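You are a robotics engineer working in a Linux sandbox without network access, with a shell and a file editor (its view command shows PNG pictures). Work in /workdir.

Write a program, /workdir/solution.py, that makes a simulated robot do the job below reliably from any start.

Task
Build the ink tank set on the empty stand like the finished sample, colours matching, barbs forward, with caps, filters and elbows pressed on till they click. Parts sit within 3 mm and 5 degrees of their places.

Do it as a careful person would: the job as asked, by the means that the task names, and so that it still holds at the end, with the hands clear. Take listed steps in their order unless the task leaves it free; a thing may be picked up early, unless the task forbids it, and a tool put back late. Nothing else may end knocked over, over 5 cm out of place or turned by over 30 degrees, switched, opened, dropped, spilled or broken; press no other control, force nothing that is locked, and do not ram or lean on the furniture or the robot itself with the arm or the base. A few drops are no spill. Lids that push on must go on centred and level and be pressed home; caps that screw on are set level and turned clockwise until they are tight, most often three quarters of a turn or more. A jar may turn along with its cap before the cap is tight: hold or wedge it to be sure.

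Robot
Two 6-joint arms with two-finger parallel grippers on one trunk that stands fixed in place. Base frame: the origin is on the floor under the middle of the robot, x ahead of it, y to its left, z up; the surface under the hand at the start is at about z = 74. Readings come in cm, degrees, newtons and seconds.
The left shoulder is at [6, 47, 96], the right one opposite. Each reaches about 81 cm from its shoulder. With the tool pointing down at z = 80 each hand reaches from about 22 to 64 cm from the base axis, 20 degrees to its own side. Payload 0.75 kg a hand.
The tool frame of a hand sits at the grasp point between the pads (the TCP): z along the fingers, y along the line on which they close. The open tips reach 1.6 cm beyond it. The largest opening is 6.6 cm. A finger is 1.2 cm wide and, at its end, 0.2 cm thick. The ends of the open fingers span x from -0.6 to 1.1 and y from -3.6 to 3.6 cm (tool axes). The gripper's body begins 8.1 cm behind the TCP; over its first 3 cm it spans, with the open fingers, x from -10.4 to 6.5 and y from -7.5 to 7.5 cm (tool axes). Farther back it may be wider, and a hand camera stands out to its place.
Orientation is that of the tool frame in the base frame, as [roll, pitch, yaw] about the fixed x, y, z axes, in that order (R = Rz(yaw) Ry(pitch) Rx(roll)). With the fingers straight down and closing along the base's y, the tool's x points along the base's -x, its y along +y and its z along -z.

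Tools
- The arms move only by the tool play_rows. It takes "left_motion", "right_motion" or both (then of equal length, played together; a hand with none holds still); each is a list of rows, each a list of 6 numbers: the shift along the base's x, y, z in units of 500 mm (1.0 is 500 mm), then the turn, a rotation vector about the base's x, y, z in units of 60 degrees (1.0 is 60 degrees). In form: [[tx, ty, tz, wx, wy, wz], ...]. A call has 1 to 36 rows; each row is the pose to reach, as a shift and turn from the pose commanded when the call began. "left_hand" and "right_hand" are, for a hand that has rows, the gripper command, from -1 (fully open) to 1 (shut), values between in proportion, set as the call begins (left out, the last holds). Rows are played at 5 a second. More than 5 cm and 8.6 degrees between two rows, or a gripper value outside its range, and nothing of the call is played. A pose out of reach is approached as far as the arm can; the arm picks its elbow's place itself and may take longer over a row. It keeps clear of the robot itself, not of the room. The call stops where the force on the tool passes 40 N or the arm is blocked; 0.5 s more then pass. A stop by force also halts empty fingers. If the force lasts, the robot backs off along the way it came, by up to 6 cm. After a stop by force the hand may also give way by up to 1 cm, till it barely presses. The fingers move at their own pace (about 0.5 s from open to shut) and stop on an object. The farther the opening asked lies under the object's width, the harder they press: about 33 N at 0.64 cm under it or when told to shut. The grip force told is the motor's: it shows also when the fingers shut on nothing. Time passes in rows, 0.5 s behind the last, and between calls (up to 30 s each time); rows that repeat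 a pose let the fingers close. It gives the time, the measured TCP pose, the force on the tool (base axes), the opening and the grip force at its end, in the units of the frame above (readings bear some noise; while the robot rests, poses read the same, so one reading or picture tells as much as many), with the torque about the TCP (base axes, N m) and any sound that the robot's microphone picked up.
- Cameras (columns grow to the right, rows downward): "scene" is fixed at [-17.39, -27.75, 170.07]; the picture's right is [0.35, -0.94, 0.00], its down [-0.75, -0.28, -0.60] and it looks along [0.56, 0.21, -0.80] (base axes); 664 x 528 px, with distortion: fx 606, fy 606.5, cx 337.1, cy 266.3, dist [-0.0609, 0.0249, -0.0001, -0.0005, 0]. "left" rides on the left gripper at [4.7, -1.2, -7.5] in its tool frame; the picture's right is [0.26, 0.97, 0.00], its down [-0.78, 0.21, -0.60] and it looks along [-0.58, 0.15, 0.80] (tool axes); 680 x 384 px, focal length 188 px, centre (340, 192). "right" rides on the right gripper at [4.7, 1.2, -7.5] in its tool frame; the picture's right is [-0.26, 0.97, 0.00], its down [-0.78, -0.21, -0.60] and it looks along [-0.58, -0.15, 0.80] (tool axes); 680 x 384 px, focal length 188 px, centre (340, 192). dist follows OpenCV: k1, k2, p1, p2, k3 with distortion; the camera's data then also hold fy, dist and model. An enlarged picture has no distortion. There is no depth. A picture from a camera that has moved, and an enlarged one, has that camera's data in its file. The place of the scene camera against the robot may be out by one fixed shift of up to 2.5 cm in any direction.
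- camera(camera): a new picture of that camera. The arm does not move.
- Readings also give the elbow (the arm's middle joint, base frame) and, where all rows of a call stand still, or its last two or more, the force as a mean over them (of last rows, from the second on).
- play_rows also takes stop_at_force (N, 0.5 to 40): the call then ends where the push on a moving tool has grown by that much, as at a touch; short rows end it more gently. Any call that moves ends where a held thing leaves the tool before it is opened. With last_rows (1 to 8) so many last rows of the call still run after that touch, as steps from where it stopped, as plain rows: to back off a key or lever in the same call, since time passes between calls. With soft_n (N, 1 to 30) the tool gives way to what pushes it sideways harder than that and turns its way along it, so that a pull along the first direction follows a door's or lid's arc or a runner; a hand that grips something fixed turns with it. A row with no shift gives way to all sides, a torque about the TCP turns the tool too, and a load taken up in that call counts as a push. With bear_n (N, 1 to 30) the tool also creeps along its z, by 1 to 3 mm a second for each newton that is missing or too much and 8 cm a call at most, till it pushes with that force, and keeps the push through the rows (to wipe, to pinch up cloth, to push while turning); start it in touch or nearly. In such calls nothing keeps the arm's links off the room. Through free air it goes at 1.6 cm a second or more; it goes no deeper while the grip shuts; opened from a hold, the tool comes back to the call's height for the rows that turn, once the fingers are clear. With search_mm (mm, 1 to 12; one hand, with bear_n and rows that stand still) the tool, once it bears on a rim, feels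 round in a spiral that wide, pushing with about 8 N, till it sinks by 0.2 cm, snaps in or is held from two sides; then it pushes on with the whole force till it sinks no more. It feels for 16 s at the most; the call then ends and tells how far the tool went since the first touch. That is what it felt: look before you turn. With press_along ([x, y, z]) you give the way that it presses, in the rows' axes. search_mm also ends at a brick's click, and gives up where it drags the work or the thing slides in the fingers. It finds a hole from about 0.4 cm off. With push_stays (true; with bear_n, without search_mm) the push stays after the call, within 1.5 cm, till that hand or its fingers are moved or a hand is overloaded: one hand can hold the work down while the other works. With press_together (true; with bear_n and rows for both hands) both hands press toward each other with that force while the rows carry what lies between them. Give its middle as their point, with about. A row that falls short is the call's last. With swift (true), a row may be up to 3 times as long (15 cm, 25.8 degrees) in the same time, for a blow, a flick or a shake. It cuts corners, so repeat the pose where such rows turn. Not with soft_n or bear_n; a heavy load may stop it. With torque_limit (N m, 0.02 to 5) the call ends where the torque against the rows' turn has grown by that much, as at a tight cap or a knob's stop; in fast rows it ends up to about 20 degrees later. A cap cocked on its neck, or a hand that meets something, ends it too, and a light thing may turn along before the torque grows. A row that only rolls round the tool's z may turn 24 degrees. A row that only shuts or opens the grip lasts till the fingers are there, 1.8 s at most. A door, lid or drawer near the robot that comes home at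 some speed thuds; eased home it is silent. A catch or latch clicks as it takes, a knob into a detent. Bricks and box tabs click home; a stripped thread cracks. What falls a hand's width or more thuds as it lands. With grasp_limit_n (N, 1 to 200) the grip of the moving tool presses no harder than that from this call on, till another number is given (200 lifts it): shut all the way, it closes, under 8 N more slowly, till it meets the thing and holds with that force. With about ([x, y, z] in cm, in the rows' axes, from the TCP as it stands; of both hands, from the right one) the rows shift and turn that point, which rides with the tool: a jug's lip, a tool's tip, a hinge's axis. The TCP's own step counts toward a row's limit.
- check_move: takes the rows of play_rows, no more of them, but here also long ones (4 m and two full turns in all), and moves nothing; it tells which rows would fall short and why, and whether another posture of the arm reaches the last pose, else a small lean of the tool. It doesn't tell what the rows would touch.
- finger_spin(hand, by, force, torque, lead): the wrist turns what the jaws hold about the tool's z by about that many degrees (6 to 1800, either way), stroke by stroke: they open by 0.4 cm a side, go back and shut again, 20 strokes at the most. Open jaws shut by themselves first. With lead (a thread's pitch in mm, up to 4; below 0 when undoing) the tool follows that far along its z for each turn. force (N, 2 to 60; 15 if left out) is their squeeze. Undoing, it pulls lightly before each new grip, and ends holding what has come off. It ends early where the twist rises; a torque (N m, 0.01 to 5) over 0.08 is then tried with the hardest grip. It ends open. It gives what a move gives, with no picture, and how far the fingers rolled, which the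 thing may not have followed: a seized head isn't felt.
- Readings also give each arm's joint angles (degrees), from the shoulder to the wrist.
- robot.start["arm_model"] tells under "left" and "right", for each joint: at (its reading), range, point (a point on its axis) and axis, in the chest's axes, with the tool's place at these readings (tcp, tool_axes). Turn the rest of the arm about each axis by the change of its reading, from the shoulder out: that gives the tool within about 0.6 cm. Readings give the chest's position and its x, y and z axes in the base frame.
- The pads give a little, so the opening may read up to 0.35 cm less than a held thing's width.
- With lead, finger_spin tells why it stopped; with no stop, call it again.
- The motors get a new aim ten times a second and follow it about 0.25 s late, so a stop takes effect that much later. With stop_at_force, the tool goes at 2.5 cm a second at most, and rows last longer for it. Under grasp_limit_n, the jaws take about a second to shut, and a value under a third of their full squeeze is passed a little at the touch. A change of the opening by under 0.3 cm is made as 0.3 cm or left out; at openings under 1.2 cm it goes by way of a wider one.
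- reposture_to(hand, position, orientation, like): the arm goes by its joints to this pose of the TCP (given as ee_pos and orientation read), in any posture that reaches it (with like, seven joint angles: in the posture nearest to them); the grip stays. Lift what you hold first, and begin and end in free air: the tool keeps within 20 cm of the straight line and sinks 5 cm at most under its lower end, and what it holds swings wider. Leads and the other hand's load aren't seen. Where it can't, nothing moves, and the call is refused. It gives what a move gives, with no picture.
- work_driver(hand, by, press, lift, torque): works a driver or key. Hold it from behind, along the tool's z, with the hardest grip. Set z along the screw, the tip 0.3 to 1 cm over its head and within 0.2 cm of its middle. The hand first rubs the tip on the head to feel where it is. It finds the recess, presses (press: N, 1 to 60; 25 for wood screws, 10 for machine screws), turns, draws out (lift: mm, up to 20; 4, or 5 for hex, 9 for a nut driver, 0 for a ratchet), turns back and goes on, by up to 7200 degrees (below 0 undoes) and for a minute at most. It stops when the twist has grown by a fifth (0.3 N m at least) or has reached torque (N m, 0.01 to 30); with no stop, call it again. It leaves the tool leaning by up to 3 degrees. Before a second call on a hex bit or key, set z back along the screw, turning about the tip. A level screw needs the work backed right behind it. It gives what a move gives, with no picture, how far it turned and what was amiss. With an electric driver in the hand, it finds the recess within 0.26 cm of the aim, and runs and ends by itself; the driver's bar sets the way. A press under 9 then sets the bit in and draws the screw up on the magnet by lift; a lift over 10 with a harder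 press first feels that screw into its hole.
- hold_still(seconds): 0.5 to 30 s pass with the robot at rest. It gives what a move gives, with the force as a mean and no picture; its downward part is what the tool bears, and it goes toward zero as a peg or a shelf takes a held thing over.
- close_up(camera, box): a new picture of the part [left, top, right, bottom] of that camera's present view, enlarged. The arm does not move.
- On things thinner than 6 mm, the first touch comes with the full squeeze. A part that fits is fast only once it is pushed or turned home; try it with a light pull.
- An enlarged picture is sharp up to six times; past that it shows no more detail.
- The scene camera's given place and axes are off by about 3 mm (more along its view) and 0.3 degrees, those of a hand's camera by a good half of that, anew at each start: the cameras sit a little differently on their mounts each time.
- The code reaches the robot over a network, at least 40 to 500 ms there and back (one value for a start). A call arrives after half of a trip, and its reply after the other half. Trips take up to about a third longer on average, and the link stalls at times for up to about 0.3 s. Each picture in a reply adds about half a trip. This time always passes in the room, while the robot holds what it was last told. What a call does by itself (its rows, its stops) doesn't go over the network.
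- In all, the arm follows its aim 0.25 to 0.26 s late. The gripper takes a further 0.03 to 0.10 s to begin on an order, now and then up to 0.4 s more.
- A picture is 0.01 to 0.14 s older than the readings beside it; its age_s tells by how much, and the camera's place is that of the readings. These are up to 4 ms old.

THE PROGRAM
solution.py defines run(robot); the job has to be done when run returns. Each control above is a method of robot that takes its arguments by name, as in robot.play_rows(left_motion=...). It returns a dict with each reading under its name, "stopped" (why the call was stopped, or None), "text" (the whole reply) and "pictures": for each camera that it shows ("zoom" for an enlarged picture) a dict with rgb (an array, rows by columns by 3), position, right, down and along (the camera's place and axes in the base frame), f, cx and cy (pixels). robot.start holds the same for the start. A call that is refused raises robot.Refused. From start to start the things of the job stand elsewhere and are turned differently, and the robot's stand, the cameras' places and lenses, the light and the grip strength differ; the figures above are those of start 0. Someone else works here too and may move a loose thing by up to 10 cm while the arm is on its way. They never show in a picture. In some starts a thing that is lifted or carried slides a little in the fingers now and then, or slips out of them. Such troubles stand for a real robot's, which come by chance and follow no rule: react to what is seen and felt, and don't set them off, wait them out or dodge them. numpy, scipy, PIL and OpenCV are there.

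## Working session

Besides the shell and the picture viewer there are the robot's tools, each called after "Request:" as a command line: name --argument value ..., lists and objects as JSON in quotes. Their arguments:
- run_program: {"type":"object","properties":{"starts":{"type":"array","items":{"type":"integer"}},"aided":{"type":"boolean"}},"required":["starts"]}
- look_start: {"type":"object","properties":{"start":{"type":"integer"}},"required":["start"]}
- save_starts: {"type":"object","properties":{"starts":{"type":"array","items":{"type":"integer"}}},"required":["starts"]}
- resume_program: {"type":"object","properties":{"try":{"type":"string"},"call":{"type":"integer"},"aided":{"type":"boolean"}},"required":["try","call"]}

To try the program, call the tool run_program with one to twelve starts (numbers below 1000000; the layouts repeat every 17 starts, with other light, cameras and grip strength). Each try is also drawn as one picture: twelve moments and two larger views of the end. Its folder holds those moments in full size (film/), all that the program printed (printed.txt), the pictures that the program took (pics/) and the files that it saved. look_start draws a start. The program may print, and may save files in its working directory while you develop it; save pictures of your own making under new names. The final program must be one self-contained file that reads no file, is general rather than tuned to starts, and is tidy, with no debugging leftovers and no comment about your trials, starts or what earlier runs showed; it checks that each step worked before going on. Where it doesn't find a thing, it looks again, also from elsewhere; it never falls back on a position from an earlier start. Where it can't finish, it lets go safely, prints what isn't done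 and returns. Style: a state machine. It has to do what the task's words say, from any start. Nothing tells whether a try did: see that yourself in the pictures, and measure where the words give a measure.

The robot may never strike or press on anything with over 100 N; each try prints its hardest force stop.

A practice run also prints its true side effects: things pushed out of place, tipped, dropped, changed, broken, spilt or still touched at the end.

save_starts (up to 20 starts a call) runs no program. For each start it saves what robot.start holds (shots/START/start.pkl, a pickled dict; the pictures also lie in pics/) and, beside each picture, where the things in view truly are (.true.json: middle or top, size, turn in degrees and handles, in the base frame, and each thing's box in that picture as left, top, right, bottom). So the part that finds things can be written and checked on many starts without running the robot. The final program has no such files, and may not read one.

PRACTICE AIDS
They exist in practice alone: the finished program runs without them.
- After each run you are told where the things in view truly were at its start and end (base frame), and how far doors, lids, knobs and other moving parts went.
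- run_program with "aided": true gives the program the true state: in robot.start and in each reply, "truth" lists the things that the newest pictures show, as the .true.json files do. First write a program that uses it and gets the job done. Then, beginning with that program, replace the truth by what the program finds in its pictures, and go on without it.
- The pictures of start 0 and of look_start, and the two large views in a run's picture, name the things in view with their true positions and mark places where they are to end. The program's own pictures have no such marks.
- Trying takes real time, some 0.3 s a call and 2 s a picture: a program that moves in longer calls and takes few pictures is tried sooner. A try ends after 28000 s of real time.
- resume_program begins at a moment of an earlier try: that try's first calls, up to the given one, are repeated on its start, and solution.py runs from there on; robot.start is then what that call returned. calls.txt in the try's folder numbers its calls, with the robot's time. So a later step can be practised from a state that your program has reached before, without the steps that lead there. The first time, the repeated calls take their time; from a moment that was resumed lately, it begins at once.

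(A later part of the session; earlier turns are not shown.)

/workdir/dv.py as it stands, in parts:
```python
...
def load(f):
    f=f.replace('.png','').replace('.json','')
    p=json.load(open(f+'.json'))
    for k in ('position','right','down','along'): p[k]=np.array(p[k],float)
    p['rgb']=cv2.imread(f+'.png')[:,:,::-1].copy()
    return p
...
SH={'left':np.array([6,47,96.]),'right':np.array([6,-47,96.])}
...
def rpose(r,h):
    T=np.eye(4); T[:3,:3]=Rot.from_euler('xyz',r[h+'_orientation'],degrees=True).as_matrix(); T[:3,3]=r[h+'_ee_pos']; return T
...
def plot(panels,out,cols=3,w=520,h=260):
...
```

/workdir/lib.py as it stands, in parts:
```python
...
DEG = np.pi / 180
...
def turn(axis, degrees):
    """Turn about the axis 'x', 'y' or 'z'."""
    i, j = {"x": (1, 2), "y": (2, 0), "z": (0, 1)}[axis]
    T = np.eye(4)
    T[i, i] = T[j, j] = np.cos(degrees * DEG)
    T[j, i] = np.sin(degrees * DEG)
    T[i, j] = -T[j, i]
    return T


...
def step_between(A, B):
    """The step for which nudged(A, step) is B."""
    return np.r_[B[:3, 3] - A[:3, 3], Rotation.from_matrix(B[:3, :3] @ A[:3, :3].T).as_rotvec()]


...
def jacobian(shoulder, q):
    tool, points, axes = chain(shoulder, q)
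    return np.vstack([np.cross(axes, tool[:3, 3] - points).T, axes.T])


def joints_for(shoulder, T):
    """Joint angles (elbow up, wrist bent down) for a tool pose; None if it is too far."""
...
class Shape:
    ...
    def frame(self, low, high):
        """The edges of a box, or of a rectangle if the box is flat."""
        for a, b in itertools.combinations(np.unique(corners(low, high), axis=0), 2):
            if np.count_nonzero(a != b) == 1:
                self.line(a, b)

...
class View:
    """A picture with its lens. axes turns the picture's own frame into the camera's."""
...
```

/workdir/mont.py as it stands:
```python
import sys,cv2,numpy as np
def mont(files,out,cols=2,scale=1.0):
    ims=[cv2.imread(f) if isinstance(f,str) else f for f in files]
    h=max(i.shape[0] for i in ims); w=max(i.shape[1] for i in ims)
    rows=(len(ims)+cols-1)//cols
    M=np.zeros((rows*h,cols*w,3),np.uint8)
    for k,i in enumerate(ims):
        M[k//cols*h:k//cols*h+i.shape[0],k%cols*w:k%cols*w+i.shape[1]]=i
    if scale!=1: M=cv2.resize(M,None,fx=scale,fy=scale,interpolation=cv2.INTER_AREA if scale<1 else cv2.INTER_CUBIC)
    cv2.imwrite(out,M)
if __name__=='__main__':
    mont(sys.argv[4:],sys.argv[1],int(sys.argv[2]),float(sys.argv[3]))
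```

View /workdir/start0/pics/000_scene.png

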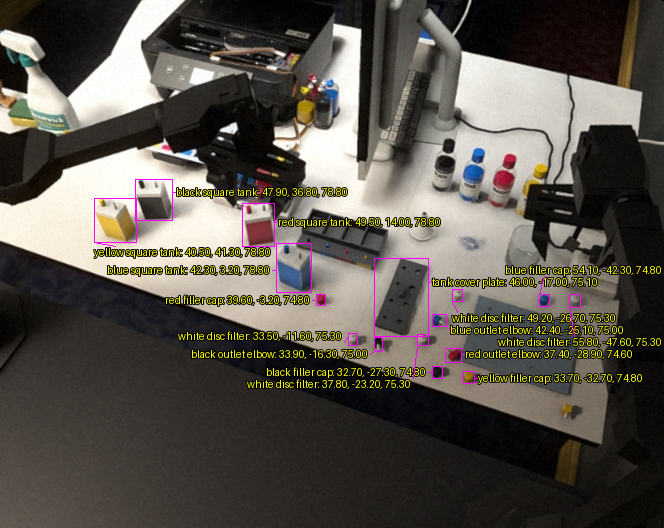

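```bash
cd /workdir && head -c 5000 tmp/all.txt; ls tmp; ls runs/005_start0/pics | head -60; python3 -c "
import pickle
s=pickle.load(open('shots/0/start.pkl','rb'))
print(s.keys()); print(s['pictures']['left'].keys())
"; cat shots/0/pics/*scene.true.json | head -c 1200
```

```text
0 [-17.39 -27.75 170.07] [ 0.5574  0.2094 -0.8034] 606.0 (528, 664, 3) [34.87, 4.94, 102.74] [40.06, -40.02, 104.58] [0.0, -0.0, 96.0] 187.6 [6.0, 47.0, 0.0] [6.0, -47.0, 0.0]
     black filler cap (32.7, -27.3, 74.8) 151.0 0 (1.6, 1.6, 1.7)
     blue filler cap (54.1, -42.3, 74.8) -66.0 0 (1.6, 1.6, 1.7)
     red filler cap (39.6, -3.2, 74.8) 93.0 0 (1.6, 1.6, 1.7)
     yellow filler cap (33.7, -32.7, 74.8) -145.0 0 (1.6, 1.6, 1.7)
     black outlet elbow (33.9, -16.3, 75.0) -66.0 0 (1.3, 2.4, 2.0)
     blue outlet elbow (42.4, -25.1, 75.0) -13.0 0 (1.3, 2.4, 2.0)
     red outlet elbow (37.4, -28.9, 74.6) 173.0 90 (1.3, 2.4, 2.0)
     white disc filter (49.2, -26.7, 75.3) -170.0 0 (1.7, 1.7, 2.6)
     white disc filter (37.8, -23.2, 75.3) -141.0 0 (1.7, 1.7, 2.6)
     white disc filter (33.5, -11.6, 75.3) -168.0 0 (1.7, 1.7, 2.6)
     white disc filter (55.8, -47.6, 75.3) 154.0 0 (1.7, 1.7, 2.6)
     tank cover plate (46.0, -17.0, 75.1) 0.0 0 (16.1, 5.6, 2.3)
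     black square tank (47.9, 36.8, 78.8) -159.0 0 (3.6, 5.2, 9.6)
     blue square tank (42.3, 3.2, 78.8) 171.0 0 (3.6, 5.2, 9.6)
     red square tank (49.5, 14.0, 78.8) -147.0 0 (3.6, 5.2, 9.6)
     yellow square tank (40.5, 41.3, 78.8) -179.0 0 (3.6, 5.2, 9.6)
1 [ 98.2  -26.78 161.24] [-0.5444  0.2813 -0.7903] 565.3 (528, 664, 3) [33.26, 11.68, 100.32] [32.18, -14.5, 102.26] [0.01, 0.01, 96.0] 187.6 [6.0, 47.0, 0.0] [6.0, -47.0, 0.0]
     black filler cap (37.6, -16.7, 74.8) 158.0 0 (1.6, 1.6, 1.7)
     blue filler cap (36.8, -32.0, 75.4) 9.0 0 (1.6, 1.6, 1.7)
     red filler cap (31.0, -16.1, 74.8) 45.0 0 (1.6, 1.6, 1.7)
     yellow filler cap (51.7, -17.5, 74.8) 121.0 0 (1.6, 1.6, 1.7)
     black outlet elbow (54.4, -45.9, 75.0) -179.0 0 (1.3, 2.4, 2.0)
     blue outlet elbow (50.8, -10.1, 75.0) -86.0 0 (1.3, 2.4, 2.0)
     red outlet elbow (37.2, -9.1, 75.0) -36.0 0 (1.3, 2.4, 2.0)
     white disc filter (42.1, -15.3, 75.3) -134.0 0 (1.7, 1.7, 2.6)
     white disc filter (39.6, -22.0, 75.3) 27.0 0 (1.7, 1.7, 2.6)
     white disc filter (52.9, -13.6, 75.3) -58.0 0 (1.7, 1.7, 2.6)
     white disc filter (43.5, -10.4, 75.3) 48.0 0 (1.7, 1.7, 2.6)
     tank cover plate (39.1, -0.5, 75.1) 17.0 0 (16.1, 5.6, 2.3)
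     black square tank (39.6, 27.6, 78.8) 147.0 0 (3.6, 5.2, 9.6)
     blue square tank (42.0, 46.3, 78.8) -50.0 0 (3.6, 5.2, 9.6)
     red square tank (55.1, 38.4, 78.8) -66.0 0 (3.6, 5.2, 9.6)
     yellow square tank (40.3, 10.6, 78.8) 159.0 0 (3.6, 5.2, 9.6)
2 [ 86.34 -45.14 151.48] [-0.5717  0.3687 -0.7329] 587.2 (528, 664, 3) [28.09, 6.43, 104.85] [36.06, -20.95, 104.89] [-0.01, 0.01, 95.99] 187.6 [6.0, 47.0, 0.0] [6.0, -47.0, 0.0]
     black filler cap (42.4, -12.2, 74.8) 20.0 0 (1.6, 1.6, 1.7)
     blue filler cap (26.1, -44.8, 74.8) -21.0 0 (1.6, 1.6, 1.7)
     red filler cap (28.9, -31.6, 74.8) 50.0 0 (1.6, 1.6, 1.7)
     yellow filler cap (29.9, -43.2, 74.8) -89.0 0 (1.6, 1.6, 1.7)
     black outlet elbow (39.7, -30.3, 75.6) 44.0 0 (1.3, 2.4, 2.0)
     blue outlet elbow (49.7, -36.6, 75.6) 123.0 0 (1.3, 2.4, 2.0)
     red outlet elbow (34.2, -18.6, 75.0) 105.0 0 (1.3, 2.4, 2.0)
     yellow outlet elbow (40.2, -21.7, 75.0) -143.0 0 (1.3, 2.4, 2.0)
     white disc filter (48.0, -18.8, 75.3) 64.0 0 (1.7, 1.7, 2.6)
     white disc filter (36.7, -5.6, 75.3) -129.0 0 (1.7, 1.7, 2.6)
     white disc filter (36.1, -11.4, 75.3) -9.0 0 (1.7, 1.7, 2.6)
     white disc filter (47.4, -22.6, 75.3) 99.0 0 (1.7, 1.7, 2.6)
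     tank cover plate (36.5, 18.7, 75.1) -26.0 0 (16.1, 5.6, 2.3)
     black square tank (28.5, 38.4, 78.8) -26.0 0 (3.6, 5.2, 9.6)
     blue square tank (40.2, 29.6, 78.8) 49.0 0 (3.6, 5.2, 9.6)
     red square tank (36.4, 5.7, 78.8) 64.0 0 (3.6, 5.2, 9.6)
3 [ 92.26 -13.99 165.82] [-0.5737  0.1495 -0.8053] 520.1 (528, 664, 3) [26.73, 11.14, 107.53] [32.49, -13.71, 102.93] [0.01, 0.0, 95.99] 187.6 [6.0, 47.0, 0.0] [6.0, -47.0, 0.0]
     black filler cap (37.6, -35.0, 74.8) 145.0 0 (1.6, 1.6, 1.7)
     blue filler cap (39.9, -18.4, 74.8) -77.0 0 (1.6, 1.6, 1.7)
     red filler cap (51.5, -30.2, 75.4) 89.0 0 (1.6, 1.6, 1.7)
     yellow filler cap (54.9, -31.0, 75.4) -70.0 0 (1.6, 1.6, 1.7)
     black outlet elbow (49.2, -14.4, 75.0) -25.0 0 (1.3, 2.4, 2.0)
     blue outlet elbow (42.0, -45.6, 75.0) 92.0 0 (1.3, 2.4, 2.0)
     red outlet elbow (53.1, -9.3, 75.0) 119.0 0 (1.3, 2.4, 2.0)
     white disc filter (58.6, -11.3, 75.3) 9.0 0 (1.7, 1.7, 2.6)
     white disc filter (37.6, -38.7, 75.3) -90.0 0 (1.7, 1.7, 2.6)
     white disc filter (45.7, -8.9, 75.3) -107.0 0 (1.7, 1.7, 2.6)
     white disc filter (52.0, -19.1, 75.3) -77.0 0 (1.7, 1.7, 2.6)
     tank cover plate (45.0, 2.6, 75.1) -75.0 0 (16.1, 5.6, 2.3)
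     black square tank (41.0, 16.8, 78.8) -29.0 0 (3.6, 5.2, 9.6)
     blue square tank (41.7, 31.3, 78.8) -145.0 0 (3.6, 5.2, 9.6)
     red square tank (41.3, 42.2, 78.8) 3.0 0 (3.6, 5.2, 9.6)
     yellow square tank (56.2, 39.8, 78.8) -45.0 0 (3.6, 5.2, 9.6)
4 [110.6  -20.02 193.4 ] [-0.6305  0.1081 -0.7686] 657.5 (528, 664, all.txt
m1.png
m2.png
m3.png
standobs.pkl
000_left.json
000_left.png
000_right.json
000_right.png
000_scene.json
000_scene.png
005_zoom.json
005_zoom.png
007_zoom.json
007_zoom.png
010_zoom.json
010_zoom.png
012_zoom.json
012_zoom.png
015_zoom.json
015_zoom.png
017_zoom.json
017_zoom.png
020_zoom.json
020_zoom.png
022_zoom.json
022_zoom.png
025_zoom.json
025_zoom.png
027_zoom.json
027_zoom.png
029_zoom.json
029_zoom.png
032_zoom.json
032_zoom.png
034_zoom.json
034_zoom.png
036_zoom.json
036_zoom.png
113_zoom.json
113_zoom.png
116_zoom.json
116_zoom.png
120_zoom.json
120_zoom.png
126_zoom.json
126_zoom.png
131_zoom.json
131_zoom.png
135_zoom.json
135_zoom.png
140_zoom.json
140_zoom.png
145_zoom.json
145_zoom.png
147_zoom.json
147_zoom.png
152_zoom.json
152_zoom.png
159_zoom.json
159_zoom.png
160_right.json
160_right.png
163_zoom.json
163_zoom.png
dict_keys(['stopped', 'text', 'time', 'left_ee_pos', 'left_orientation', 'left_wrist_force', 'left_ft_torque', 'left_finger_gap', 'left_finger_force', 'left_joint angles', 'left_elbow', 'right_ee_pos', 'right_orientation', 'right_wrist_force', 'right_ft_torque', 'right_finger_gap', 'right_finger_force', 'right_joint angles', 'right_elbow', 'chest position', 'chest axes', 'pictures', 'arm_model'])
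dict_keys(['position', 'right', 'down', 'along', 'f', 'cx', 'cy', 'age_s', 'rgb'])
{"time_s": 0.0, "things": [{"name": "tank cover plate", "centre": [46.0, -17.0, 75.1], "size": [16.1, 5.6, 2.3], "yaw": 0.0, "tilt": 0, "foot_top_z": [74.0, 76.3], "box": [374, 258, 428, 336]}, {"name": "black square tank", "centre": [47.9, 36.8, 78.8], "size": [3.6, 5.2, 9.6], "yaw": -159.0, "tilt": 0, "foot_top_z": [74.0, 83.6], "box": [135, 179, 172, 220]}, {"name": "blue square tank", "centre": [42.3, 3.2, 78.8], "size": [3.6, 5.2, 9.6], "yaw": 171.0, "tilt": 0, "foot_top_z": [74.0, 83.6], "box": [276, 243, 311, 292]}, {"name": "red square tank", "centre": [49.5, 14.0, 78.8], "size": [3.6, 5.2, 9.6], "yaw": -147.0, "tilt": 0, "foot_top_z": [74.0, 83.6], "box": [242, 203, 274, 246]}, {"name": "yellow square tank", "centre": [40.5, 41.3, 78.8], "size": [3.6, 5.2, 9.6], "yaw": -179.0, "tilt": 0, "foot_top_z": [74.0, 83.6], "box": [94, 198, 136, 242]}, {"name": "black filler cap", "centre": [32.7, -27.3, 74.8], "size": [1.6, 1.6, 1.7], "yaw": 151.0, "tilt": 0, "foot_top_z": [74.0, 75.7], "box": [432, 366, 442, 378]}, {"name": "white disc filter", "centre": [49.2, -26.7, 75.3], "size": [1.7, 1.7, 2.6], "yaw": -170.0, "tilt": 0, "foot_top_z": [74.0, 76.6], "box": [452, 289, 462, 301]
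```

```bash
cd /workdir && python3 mont.py tmp/m.png 2 1 start0/pics/000_left.png start0/pics/000_right.png shots/15/pics/000_left.png shots/15/pics/000_right.png
```

```text
(no output)
```

View /workdir/tmp/m.png

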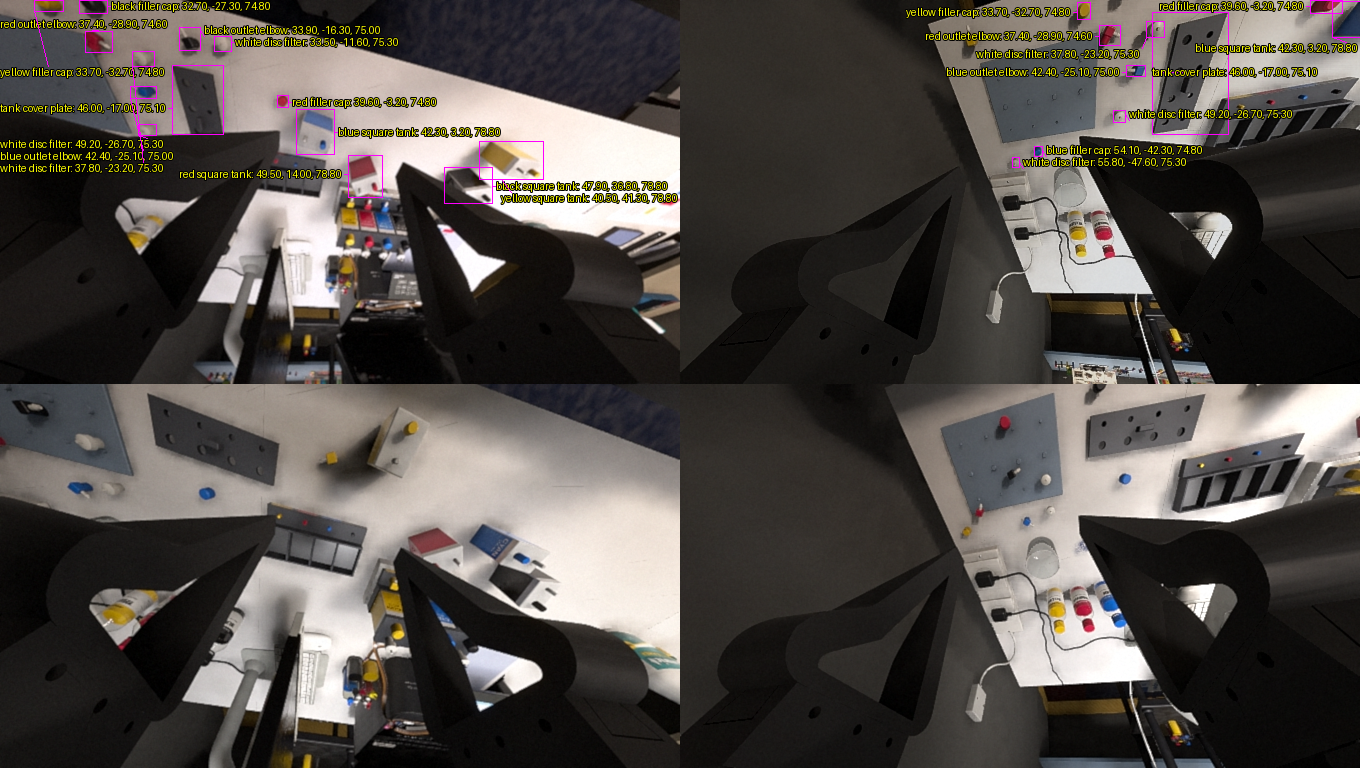

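```bash
cd /workdir && cat > t6.py <<'E'
from dv import *; from lib import *
PL=[]
for run in ['runs/007_start0','runs/007_start3']:
    log=pickle.load(open(run+'/log.pkl','rb'))
    for h in ['right']:
        D=[];Tq=[];K=[]
        for n,kw,r in log[1:]:
            tag,Q=kw['tag']; q=joints_for(SH[h],rpose(r,h)); J=jacobian(SH[h],q)
            D.append((Q[h]-q)/DEG); Tq.append(-J.T@np.r_[np.array(r[h+'_wrist_force'])/100,r[h+'_ft_torque']]); K.append(len(D)>50)
        D=np.array(D);Tq=np.array(Tq);K=np.array(K)
        for j in range(6):
            PL.append((f'.{run[-1]} {h} j{j}',[np.c_[D[~K,j],Tq[~K,j]],np.c_[D[K,j],Tq[K,j]]]))
            print(run,h,j,[np.round(np.polyfit(D[k,j]*DEG,Tq[k,j],1),2) for k in(~K,K)])
plot(PL,'tmp/m.png',3,420,200)
print(log[5][2]['text']); print(log[5][2].keys())
E
python3 t6.py; cat t4.py | head -30
```

```text
runs/007_start0 right 0 [array([-22.35,   0.02]), array([-5.16,  0.09])]
runs/007_start0 right 1 [array([25.21,  0.37]), array([35.09, -0.17])]
runs/007_start0 right 2 [array([122.58,   0.04]), array([101.54,   0.12])]
runs/007_start0 right 3 [array([4.23, 0.03]), array([1.44, 0.02])]
runs/007_start0 right 4 [array([-58.98,  -0.57]), array([-45.01,  -0.68])]
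runs/007_start0 right 5 [array([ 1.55, -0.01]), array([ 0.31, -0.  ])]
runs/007_start3 right 0 [array([32.72, -0.08]), array([-9.79, -0.  ])]
runs/007_start3 right 1 [array([33.33,  0.4 ]), array([34.91, -0.36])]
runs/007_start3 right 2 [array([105.97,  -0.48]), array([111.16,  -0.35])]
runs/007_start3 right 3 [array([1.1 , 0.02]), array([1.64, 0.02])]
runs/007_start3 right 4 [array([-56.84,  -0.99]), array([-44.68,  -1.17])]
runs/007_start3 right 5 [array([0.22, 0.02]), array([-0.01,  0.  ])]
time: 9.8
left_ee_pos: [46.28, 11.72, 93.22]
left_orientation: [-177.8, 14.3, 141.6]
left_wrist_force: [5.5, -4.9, 0.3]
left_mean force: [5.47, -5.11, 0.0]
left_ft_torque: [0.12, 0.08, -0.03]
left_finger_gap: 6.59
left_finger_force: 0.0
left_joint angles: [40.6, 28.2, 0.0, 75.4, 1.9, 62.1, 1.2]
left_elbow: [20.7, 34.41, 119.6]
right_ee_pos: [53.5, -15.05, 93.21]
right_orientation: [-176.8, 33.9, -137.2]
right_wrist_force: [6.5, 4.8, -1.1]
right_mean force: [6.05, 3.7, -0.64]
right_ft_torque: [-0.06, 0.09, -0.03]
right_finger_gap: 6.59
right_finger_force: 0.1
right_joint angles: [33.1, 25.1, 0.0, 86.1, 4.0, 34.9, -11.3]
right_elbow: [21.18, -37.09, 120.61]
left joints allow a turn about the tool's z of: [170.0, -170.0]
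right joints allow a turn about the tool's z of: [180.0, -160.0]
chest position: [0.01, 0.0, 95.99]
chest axes: [[1.0, 0.0, 0.0], [0.0, 1.0, 0.0], [0.0, 0.0, 1.0]]
dict_keys(['stopped', 'text', 'time', 'left_ee_pos', 'left_orientation', 'left_wrist_force', 'left_mean force', 'left_ft_torque', 'left_finger_gap', 'left_finger_force', 'left_joint angles', 'left_elbow', 'right_ee_pos', 'right_orientation', 'right_wrist_force', 'right_mean force', 'right_ft_torque', 'right_finger_gap', 'right_finger_force', 'right_joint angles', 'right_elbow', "left joints allow a turn about the tool's z of", "right joints allow a turn about the tool's z of", 'chest position', 'chest axes', 'pictures'])
from shapecal import *
from scipy.optimize import least_squares
O=pickle.load(open('tmp/standobs.pkl','rb'))
MC={('runs/005_start15','left'):[-0.055,0.269,-0.016],('runs/005_start15','right'):[-0.092,0.056,-0.065],('runs/005_start0','left'):[-0.053,0.058,-0.159],('runs/005_start0','right'):[0.204,0.061,-0.094]}
def grav(h,q):
    T,P,A=chain(SH[h],q)
    ms=[(0.8,P[1]*.3+P[2]*.7,1),(0.75,(P[2]+P[4])/2,2),(0.95,P[4]+T[:3,2]*9-T[:3,0]*0.8,5)]
    return np.array([sum(np.cross(c-P[j],[0,0,-m*.0981])@A[j] for m,c,k in ms if j<=k) for j in range(6)])
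PL=[]
for run,S0 in [('runs/005_start15',[47.2,-2.7,74,1.5]),('runs/005_start0',[56,-1.9,74,0])]:
    obs=[o for o in O if o['run']==run and o['score']>0.62]
    for o in obs: o['g']=grav(o['h'],o['q']); o['M']=shift(*MC[run,o['h']])@inv(o['tool'])@o['cam']; o['seen']=inv(o['T'])@inv(o['M'])
    for name,so,sc,sb in [('none',1e-4,1e-4,1e-4),('offs',4,1e-4,1e-4),('offs+comp',4,1,1e-4),('offs+comp+backlash',4,1,1)]:
        def res(x,raw=False):
            S=shift(*x[:3])@turn('z',x[3]); R=[]
            for o in obs:
                p=x[4:22] if o['h']=='left' else x[22:40]
                dq=(p[:6]*so+p[6:12]*sc*o['g']+p[12:]*sb*np.tanh(o['g']/0.05))*DEG
                T=chain(SH[o['h']],o['q']+dq)[0]@inv(chain(SH[o['h']],o['q'])[0])@o['tool']
                R.append(step_between(T,S@o['seen'])/[1,1,1,DEG,DEG,DEG])
            R=np.array(R)
            return R if raw else np.r_[(R/[.05,.05,.05,.15,.15,.15]).ravel(),x[4:],(x[2]-74)/.3]
        s=least_squares(res,np.r_[S0,np.zeros(36)],loss='soft_l1',max_nfev=15); R=res(s.x,1)
        print(run,name,s.x[:4],'rms',np.sqrt((R**2).mean(0)),'med',np.median(abs(R),0))
        if name!='none':
            for k in(4,22): print('    ',s.x[k:k+6]*so,s.x[k+6:k+12]*sc,s.x[k+12:k+18]*sb)
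```

View /workdir/tmp/m.png

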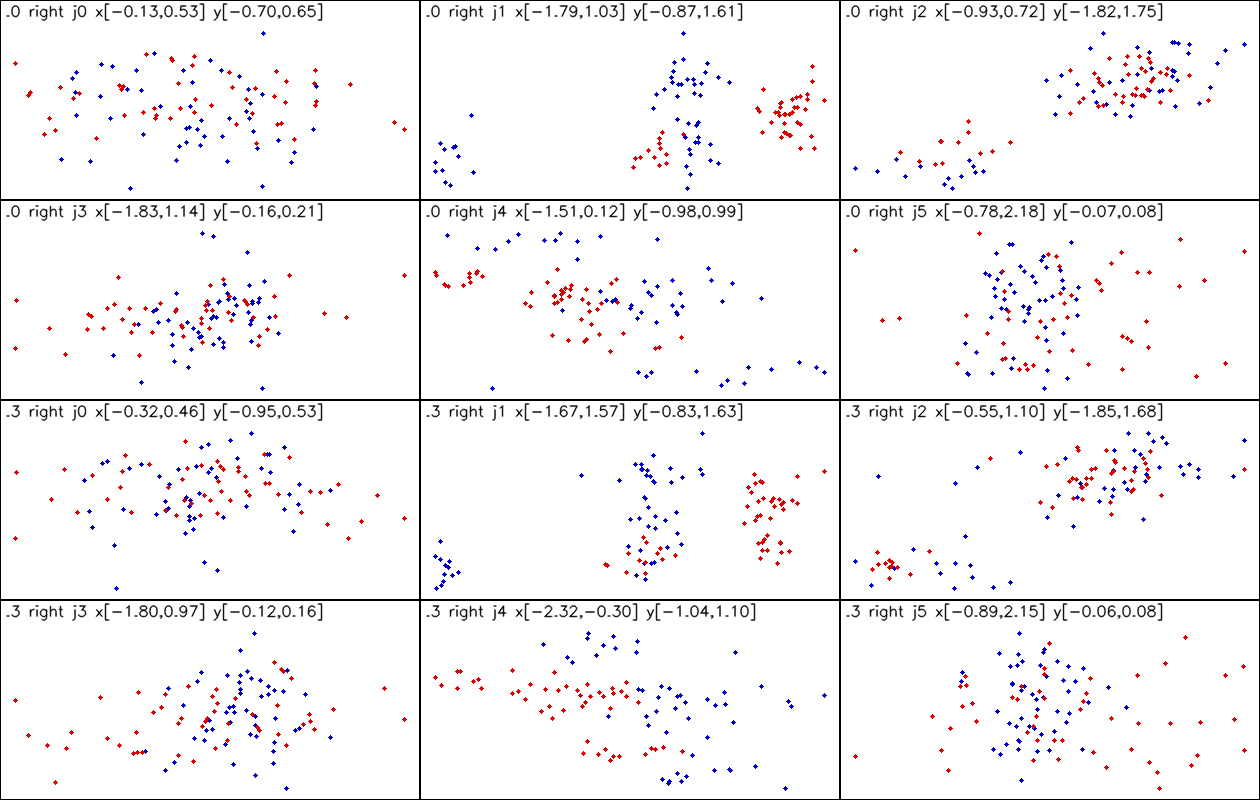

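```bash
cd /workdir && cat runs/005_start0/pics/113_zoom.json; echo; cat runs/005_start0/pics/160_right.json; echo; python3 -c "
import pickle
s=pickle.load(open('shots/0/start.pkl','rb'))
print(s['arm_model']['left'])
"; python3 t4b.py 2>&1 | grep -A2 "^\['comp'\]"; ls runs/005_start0/film runs/005_start0 | head -40
```

```text
{"position": [41.04, -19.07, 93.87], "right": [-0.3714, 0.9285, 0.0025], "down": [0.7404, 0.2945, 0.6043], "along": [0.5603, 0.2264, -0.7968], "f": 327.4, "cx": 313.8, "cy": 335.1, "age_s": 0.05}
{"position": [38.95, -21.14, 91.81], "right": [0.2596, 0.9657, 0.0002], "down": [0.7691, -0.2069, 0.6047], "along": [0.584, -0.1569, -0.7964], "f": 187.6, "cx": 340.0, "cy": 192.0, "age_s": 0.026}
{'at': [55.51, 34.27, 0.01, 45.62, 0.03, 101.1, 55.16], 'range': [[-175.0, 175.0], [-104.0, 70.0], [0.0, 0.0], [2.0, 178.0], [-175.0, 175.0], [-105.0, 126.0], [-175.0, 175.0]], 'point': [[6.0, 47.0, -4.8], [6.0, 47.0, 0.0], [6.0, 47.0, 0.0], [18.35, 29.02, 21.44], [29.5, 12.79, 24.95], [35.08, 4.68, 26.7], [34.97, 4.82, 16.23]], 'axis': [[0.0, 0.0, -1.0], [0.8242, 0.5662, 0.0], [0.0, 0.0, 0.0], [0.8242, 0.5662, 0.0], [-0.5575, 0.8114, -0.1755], [0.8243, 0.5662, -0.0005], [0.0103, -0.014, 0.9998]], 'slides': [False, False, False, False, False, False, False], 'tcp': [34.88, 4.96, 6.73], 'tool_axes': [[-0.9999, 0.0053, 0.0095], [0.0054, 0.9999, 0.014], [-0.0095, 0.014, -0.9999]]}
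['comp'] [45.183 -2.311 74.499 -0.335] rms [0.064 0.046 0.084 0.156 0.146 0.142]
     [ 0.252 -0.252 -0.138 -1.089 -0.168  0.281  0.     0.005  0.32   0.036 -0.785  0.12 ] 
     [ 0.033 -0.005 -0.141 -0.411  0.476 -0.451  0.     0.008  0.159  0.069  0.086  0.195]
--
['comp'] [55.638 -1.583 74.315  0.391] rms [0.125 0.082 0.049 0.16  0.346 0.207]
     [-0.163  0.049  0.265  0.655  0.074  0.436  0.     0.011 -0.333  0.156  0.623 -0.005] 
     [ 0.665  0.302 -0.202 -1.582 -0.326 -0.069  0.    -0.039  0.023 -0.373 -0.268 -0.254]
runs/005_start0:
calls.txt
film
film.png
log.pkl
pics
printed.txt
solution.py

runs/005_start0/film:
00_0s.png
01_27s.png
02_45s.png
03_66s.png
04_81s.png
05_102s.png
06_122s.png
07_152s.png
08_180s.png
09_228s.png
10_268s.png
11_324s.png
```

```bash
cd /workdir && python3 mont.py tmp/m.png 3 0.8 shots/{1,3,6,9,12,14}/pics/000_scene.png
```

```text
(no output)
```

View /workdir/tmp/m.png

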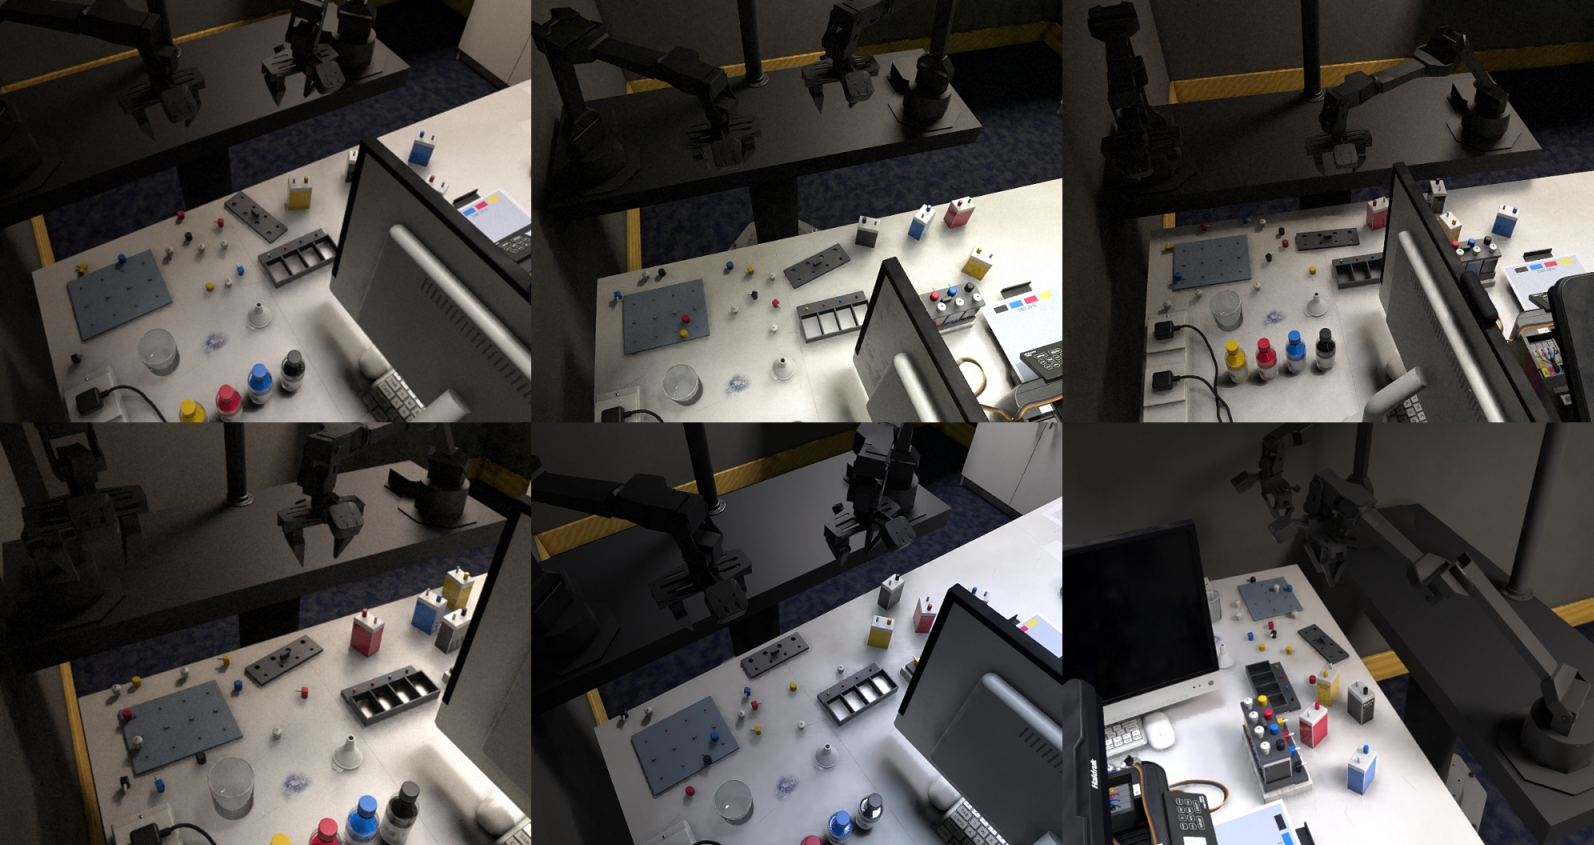

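```bash
cd /workdir && mkdir -p old && cp lib.py old/lib_old.py && mv t?.py t4b.py e?.py old/ && cat > src/a_base.py <<'E'
import itertools

import cv2
import numpy as np
from scipy.spatial import ConvexHull
from scipy.spatial.transform import Rotation

# ----------------------------------------------------------------------------
# Poses. Lengths are in cm; a pose is a 4 x 4 matrix, or a stack of them. A step
# is a shift followed by a rotation vector in radians.
# ----------------------------------------------------------------------------

DEG = np.pi / 180
EX, EY, EZ = np.eye(3)
norm, inv = np.linalg.norm, np.linalg.inv


def unit(v):
    return v / np.maximum(norm(v, axis=-1, keepdims=True), 1e-12)


def pose(rotation=np.eye(3), position=(0, 0, 0)):
    T = np.zeros(np.broadcast_shapes(np.shape(rotation)[:-2], np.shape(position)[:-1]) + (4, 4))
    T[..., :3, :3], T[..., :3, 3], T[..., 3, 3] = rotation, position, 1
    return T


def shift(x=0.0, y=0.0, z=0.0):
    return pose(position=np.stack(np.broadcast_arrays(x, y, z), -1))


def turn(axis, degrees):
    """Turn about the axis 'x', 'y' or 'z'."""
    i, j = {"x": (1, 2), "y": (2, 0), "z": (0, 1)}[axis]
    angle = np.radians(degrees)
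    T = np.zeros(angle.shape + (4, 4)) + np.eye(4)
    T[..., i, i] = T[..., j, j] = np.cos(angle)
    T[..., j, i], T[..., i, j] = np.sin(angle), -np.sin(angle)
    return T


def apply(T, points):
    points = np.asarray(points, float)
    if points.ndim == 1:
        return T[..., :3, :3] @ points + T[..., :3, 3]
    return points @ T[..., :3, :3].swapaxes(-1, -2) + T[..., None, :3, 3]


def nudged(T, step):
    """T shifted by the step, and turned by it about its own origin."""
    step = np.array(step, float)
    rotation = Rotation.from_rotvec(step[..., 3:].reshape(-1, 3)).as_matrix().reshape(step.shape[:-1] + (3, 3))
    return pose(rotation @ T[..., :3, :3], T[..., :3, 3] + step[..., :3])


def step_between(A, B):
    """The step for which nudged(A, step) is B."""
    way = B[..., :3, 3] - A[..., :3, 3]
    rotation = B[..., :3, :3] @ A[..., :3, :3].swapaxes(-1, -2)
    return np.concatenate([way, Rotation.from_matrix(rotation.reshape(-1, 3, 3)).as_rotvec().reshape(way.shape)], -1)


def doubt(cm, degrees):
    """Covariance of a step from its standard deviations, one or three of each."""
    return np.diag(np.r_[np.ones(3) * cm, np.ones(3) * degrees * DEG] ** 2)


def carried(covariance, frame, point):
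    """The covariance of a step of frame, in its own axes, as that of a step about point."""
    A = np.kron(np.eye(2), frame[:3, :3])
    A[:3, 3:] = np.cross(frame[:3, :3].T, point - frame[:3, 3]).T
    return A @ covariance @ A.T


def heading(v):
    return np.arctan2(v[..., 1], v[..., 0]) / DEG


def yaw_of(T):
    return heading(T[..., :3, 0])


def tilt_of(T):
    return np.arccos(np.clip(T[..., 2, 2], -1, 1)) / DEG


def wrap(degrees):
    return (degrees + 180) % 360 - 180


def standing(x, y, z, yaw):
    return shift(x, y, z) @ turn("z", yaw)


def grid(*axes):
    """Every combination of the axes' values, as one flat array for each axis."""
    return [a.ravel() for a in np.meshgrid(*axes, indexing="ij")]


E
cat > src/b_kin.py <<'E'
# ----------------------------------------------------------------------------
# Kinematics of one arm, from its shoulder. Joint readings are in degrees: waist,
# shoulder, elbow, forearm roll, wrist, hand roll. errors says how the real arm
# differs from its readings, in units of ERROR_SCALE.
# ----------------------------------------------------------------------------

UPPER_ARM, FOREARM, HAND_LENGTH = np.hypot(30, 6), 30.0, 20.0
CRANK = np.arctan2(6, 30) / DEG
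JOINT_LOW = np.array([-100, -60, 24, -110, 10, -173])
JOINT_HIGH = np.array([100, 68, 170, 110, 124, 173])
ERROR_SCALE = np.r_[1.5, 1.5, 1.5, 4, 3, 3,           # joint zeros
                    0, 0.15, 0.3, 1, 1, 0,            # sag per N m
                    0.5, 0.5,                         # link lengths
                    0.5, 0.5, 0.5, 0.6 * DEG, 0.6 * DEG, 0,  # seat of the arm
                    0.3, 0.3, 0.3, DEG, DEG, 0]       # seat of the hand
NO_ERRORS = 0 * ERROR_SCALE


def loads(q):
    """The torques of the arm's weight on its joints, in N m."""
    _, shoulder, elbow, roll, wrist, _ = np.moveaxis(q * DEG, -1, 0)
    out, up = np.sin(shoulder + elbow), np.cos(shoulder + elbow)
    on_elbow = 3.9 * out + 0.84 * (out * np.cos(wrist) + up * np.sin(wrist) * np.cos(roll))
    return np.stack([0 * up, 6.8 * np.sin(shoulder + CRANK * DEG) + on_elbow, on_elbow,
                     -0.84 * out * np.sin(wrist) * np.sin(roll),
                     0.84 * (up * np.sin(wrist) + out * np.cos(wrist) * np.cos(roll)), 0 * up], -1)


def chain(q, errors=NO_ERRORS):
    """The tool's pose at the joint readings q."""
    zero, sag, stretch, seat, hand = np.split(errors * ERROR_SCALE, [6, 12, 14, 20], -1)
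    a = np.moveaxis(q + zero + sag * loads(q), -1, 0)
    return (nudged(pose(), seat) @ turn("z", a[0])
            @ turn("y", a[1] + CRANK) @ shift(z=UPPER_ARM + stretch[..., 0])
            @ turn("y", a[2] - CRANK) @ shift(z=FOREARM + stretch[..., 1])
            @ turn("z", a[3]) @ turn("y", a[4]) @ turn("z", a[5]) @ nudged(shift(z=HAND_LENGTH), hand))


def joints_for(T, errors=NO_ERRORS):
    """Joint readings (elbow up, wrist bent down) for a tool pose; NaN where it is too far."""
    zero, sag, stretch, seat, hand = np.split(errors * ERROR_SCALE, [6, 12, 14, 20])
    upper, fore = stretch + (UPPER_ARM, FOREARM)
    wrist = inv(nudged(pose(), seat)) @ T @ inv(nudged(shift(z=HAND_LENGTH), hand))
    w = wrist[..., :3, 3]
    cosine = ((w * w).sum(-1) - upper ** 2 - fore ** 2) / (2 * upper * fore)
    bend = np.arccos(np.where(abs(cosine) < 1, cosine, np.nan))
    slope = (np.arctan2(norm(w[..., :2], axis=-1), w[..., 2])
             - np.arctan2(fore * np.sin(bend), upper + fore * cosine))
    M = turn("y", -(slope + bend) / DEG) @ turn("z", -heading(w)) @ wrist
    a = np.stack([heading(w) * DEG, slope, bend, np.arctan2(M[..., 1, 2], M[..., 0, 2]),
                  np.arccos(np.clip(M[..., 2, 2], -1, 1)), np.arctan2(M[..., 2, 1], -M[..., 2, 0])], -1)
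    q = unloaded = a / DEG + (0, -CRANK, CRANK, 0, 0, 0) - zero
    for _ in range(3):
        q = unloaded - sag * loads(q)
    return q


def strain(q):
    """0 for an easy posture, growing toward the joints' limits, infinite beyond them."""
    room = np.nan_to_num(np.minimum(q - JOINT_LOW, JOINT_HIGH - q), nan=-1) / (10, 10, 25, 60, 30, 15)
    return np.where(room.min(-1) > 0, (np.maximum(1 - room, 0) ** 2).sum(-1), np.inf)


E
cat > mklib.sh <<'E'
#!/bin/sh
cd /workdir && cat src/[a-z]_*.py > lib.py
E
chmod +x mklib.sh; ./mklib.sh; python3 -c "
from lib import *
import time
rng=np.random.default_rng(0)
q=rng.uniform(JOINT_LOW+[0,0,10,0,10,10],JOINT_HIGH-10,(1000,6)); q[:,1]=abs(q[:,1])*.5; e=rng.normal(size=26)
t=time.time(); T=chain(q,e); q2=joints_for(T,e); print(time.time()-t,np.nanmax(abs(q2-q)),np.isnan(q2).sum())
t=time.time()
for i in range(100): chain(q[i],e)
print((time.time()-t)*10,'ms')
print(chain(q[:5,None],rng.normal(size=(27,26))).shape, joints_for(shift(100,0,0)), strain(joints_for(shift(100,0,0))))
print(chain(np.array([-55.5,34.3,45.6,0,101.1,-55.2]))[:3,3]+[6,47,96], np.__version__, cv2.__version__)
"
```

```text
0.004637718200683594 0.00032115842321900345 0
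0.25829553604125977 ms
(5, 27, 4, 4) [nan nan nan nan nan nan] inf
[ 34.91414263   4.92966142 102.66584042] 2.3.5 4.12.0
```

View /workdir/runs/005_start0/film/07_152s.png

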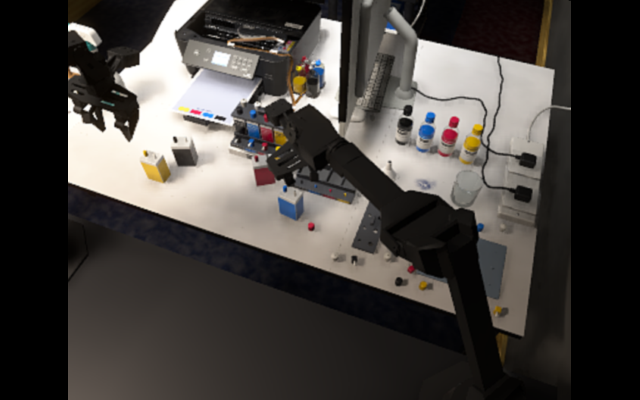

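```bash
cd /workdir && cat > src/f_arm.py <<'E'
# ----------------------------------------------------------------------------
# An arm with its gripper and its camera.
# ----------------------------------------------------------------------------

ROW_UNIT = np.repeat([50, 60 * DEG], 3)
JOINT_SIGNS = {"left": (-1, 1, 1, -1, 1, -1), "right": (1, 1, 1, 1, 1, 1)}
WIDEST = 6.6


def camera_pose(picture):
    axes = np.stack([picture[name] for name in ("right", "down", "along")], 1)
    return pose(Rotation.from_matrix(axes).as_matrix(), picture["position"])


def friction(q):
    """By how many degrees each joint trails its command."""
    return np.array([0.12, 0.2, 0.45, 0.25, 0.25, 0.05]) + abs(loads(q)) * (0, 0.072, 0, 0, 0, 0)


def rates(q):
    """The tool's step for one degree of each joint, one column for each."""
    return step_between(chain(q), chain(q + 0.01 * np.eye(6))).T / 0.01


def spans(path, cm, degrees):
    """The length of each piece of a joint path, in units of that shift or that turn of the tool."""
    poses = chain(path)
    steps = step_between(poses[:-1], poses[1:])
    return np.maximum(norm(steps[:, :3], axis=1) / cm, norm(steps[:, 3:], axis=1) / (degrees * DEG)) + 1e-9


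class Arm:
    def __init__(self, robot, side):
        start = robot.start
        self.robot, self.side = robot, side
        self.base = shift(*np.add(start["chest position"], start["arm_model"][side]["point"][1]))
        self.errors = NO_ERRORS
        self.take_readings(start)
        self.aim = self.q
        picture = start["pictures"][side]
        self.lens = self.view_of(picture)
        self.mount = self.told_mount = inv(self.tool()) @ camera_pose(picture)

    def take_readings(self, reply):
        def reading(name):
            return reply[f"{self.side}_{name}"]

        self.q = np.delete(reading("joint angles"), 2) * JOINT_SIGNS[self.side]
        self.refine(pose(Rotation.from_euler("xyz", reading("orientation"), True).as_matrix(), reading("ee_pos")))
        self.gap, self.force = reading("finger_gap"), np.array(reading("wrist_force"))
        self.text, self.stopped = reply["text"], reply["stopped"]

    def refine(self, told):
        """Sharpen the joint readings by the tool's told pose, which has more digits."""
        weights = np.repeat([10, 1 / DEG], 3)
        J = rates(self.q) * weights[:, None]
        miss = step_between(self.base @ chain(self.q), told) * weights
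        self.q = self.q + np.linalg.solve(J.T @ J + np.eye(6), J.T @ miss)

    def tool(self, q=None):
        return self.base @ chain(self.q if q is None else q, self.errors)

    def camera(self, q=None):
        return self.tool(q) @ self.mount

    def joints(self, tool):
        return joints_for(inv(self.base) @ tool, self.errors)

    def play(self, aims, **options):
        """Command the joints through the aims, five a second. False if a force stopped the arm."""
        aims = np.vstack([self.aim, aims])
        pieces = np.ceil(spans(aims, 4.6, 8.0)).astype(int)
        aims = np.vstack([np.linspace(a, b, n + 1)[1:] for a, b, n in zip(aims, aims[1:], pieces)])
        for chunk in np.array_split(aims, (len(aims) + 35) // 36):
            rows = step_between(chain(self.aim), chain(chunk)) / ROW_UNIT
            self.take_readings(self.robot.play_rows(**{self.side + "_motion": rows.tolist()}, **options))
            self.aim = self.q if self.stopped else chunk[-1]
            if self.stopped:
                return False
        return True

    def follow(self, path, speed=1.0, **options):
        """Go along a joint path, easing in and out and leading each joint by its friction."""
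        path = np.vstack([self.q, path])
        length = np.r_[0, np.cumsum(spans(path, 3.5 * speed, 7.0 * speed))]
        pace = np.cumsum(np.r_[0.4, np.ones(int(length[-1])), 0.5, 0.2, 0.06])
        way = np.stack([np.interp(pace / pace[-1] * length[-1], length, joint) for joint in path.T], 1)
        lead, aims = self.aim - self.q, []
        for before, q in zip(np.vstack([self.q, way]), way):
            lead = np.clip(lead + 6 * (q - before), -friction(q), friction(q))
            aims.append(q + lead)
        return self.play(aims, **options)

    def opening(self, gap):
        """The option of a move that sets the fingers to that gap."""
        return {self.side + "_hand": float(np.clip(1 - 2 * gap / WIDEST, -1, 1))}

    def view_of(self, picture):
        view = View(picture["rgb"], picture["f"], (picture["cx"] - 0.5, picture["cy"] - 0.5))
        view.q, view.gap = self.q, self.gap
        return view

    def picture(self, points):
        """A picture from the hand's camera, enlarged so that it just holds the points."""
        size = self.lens.size
        pixels = np.clip(self.lens.pixels(apply(inv(self.camera()), points)), 0, size)
        low, high = pixels.min(0), pixels.max(0)
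        half = size / 2 * np.clip(((high - low) / size).max(), 1 / 6, 1)
        middle = np.clip((low + high) / 2, half, size - half)
        box = np.round(np.r_[middle - half, middle + half]).astype(int).tolist()
        picture = self.robot.close_up(camera=self.side, box=box)["pictures"]["zoom"]
        self.refine(camera_pose(picture) @ inv(self.told_mount))
        return self.view_of(picture)


E
cat > spy.py <<'E'

# ---- dev only ----
import pickle, time, os, traceback, base64, zlib
np.set_printoptions(precision=2,suppress=True,linewidth=200)
class Spy:
    def __init__(s,robot):
        s.robot=robot; s.start=robot.start; s.Refused=robot.Refused; s.tag=None; s.log=[('start',{'tag':None},s.strip(robot.start))]; s.n=0; s.t=robot.start.get('time',0); s.truth=robot.start.get('truth')
    def strip(s,r):
        q={k:v for k,v in r.items() if k!='pictures'}
        q['pictures']={c:{k:v for k,v in p.items() if k!='rgb'} for c,p in r.get('pictures',{}).items()}
        return q
    def __getattr__(s,name):
        if name.startswith('__'): raise AttributeError(name)
        def call(**kw):
            r=getattr(s.robot,name)(**kw); s.n+=1; s.t=r.get('time',s.t); s.truth=r.get('truth',s.truth)
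            s.log.append((name,dict(kw,tag=s.tag),s.strip(r))); return r
        return call
    def save(s): pickle.dump(s.log,open('log.pkl','wb'))
E
cat > e5.py <<'E'
def tool(p,yaw,lean): return shift(*p)@turn('z',yaw)@turn('y',180-lean)
def run(robot):
    spy=Spy(robot); rng=np.random.default_rng(1); D=[]
    a=Arm(spy,'right')
    def rec(tag,x=None): D.append((tag,x,a.q.copy(),a.aim.copy(),a.force.copy(),a.text))
    try:
        G=a.joints(tool((52,-10,92),45,25)); a.follow([G],**a.opening(0)); rec('go',G)
        b=friction(G)
        for i in range(10):
            d=rng.uniform(-1,1,6)*[.7,2,3,1,2,1]
            a.follow([G+d],0.3); rec('follow',G+d)
        for i in range(12):
            d=rng.uniform(-.4,.4,6)
            amp=[np.linspace(1.8,.7,12),np.repeat(np.linspace(1.5,.7,10),2)][i//6]; sg=[(-1.)**np.arange(12),np.repeat((-1.)**np.arange(10),2)][i//6]
            a.play([G+d+(b+[.05,0,0,.1,.1,0])*s for s in list(amp*sg)+[0]]); rec('dither%d'%(i//6),G+d)
        C=a.aim.copy()
        for n in (1,2):
          for amp in (.3,.4,.5,.6,.8):
            for s in (1,1,-1,-1):
                v=np.array([.5,0,0,1,1,0])*amp*s
                q0=a.q; a.play([C+v]*n+[C]); rec('pulse',(n,amp*s,a.q-q0)); C=C+(a.q-q0)*.8
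        a.follow([a.joints(tool((45,-9,z),45,15)) for z in (92,85,78)]); rec('over')
        def down(z,n,**kw): a.play([joints_for(shift(z=-z*k/n)@chain(a.aim)) for k in range(1,n+1)],**kw)
        for k in range(12): down(.6,1); rec('down')
        for k in range(4): down(-1.8,2); rec('up')
        down(6,12,stop_at_force=8); rec('stop')
        down(0,3); rec('still')
        down(-3,4); rec('up')
        down(2.5,4); rec('down')
        for f in (3,12,24):
            down(0,12,bear_n=f,press_along=[0,0,-1]); rec('bear%d'%f)
            down(0,3); rec('still')
        down(-3,4); rec('up')
        down(2.5,4); rec('down')
        down(0,5,bear_n=10,press_along=[0,0,-1],search_mm=3); rec('search')
        down(0,3); rec('still')
        down(-3,4); rec('up')
    finally:
        spy.save(); pickle.dump(D,open('d.pkl','wb'))
E
./mklib.sh; cat lib.py spy.py e5.py > solution.py; python3 -c "
import pickle
from solution import *
class R:
    start=pickle.load(open('shots/0/start.pkl','rb')); Refused=Exception
    def play_rows(s,**k):
        assert np.isfinite(k['right_motion']).all(); return s.start
try: run(R())
except Exception: traceback.print_exc()
"; rm -f log.pkl d.pkl
```

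```text
(no output)
```

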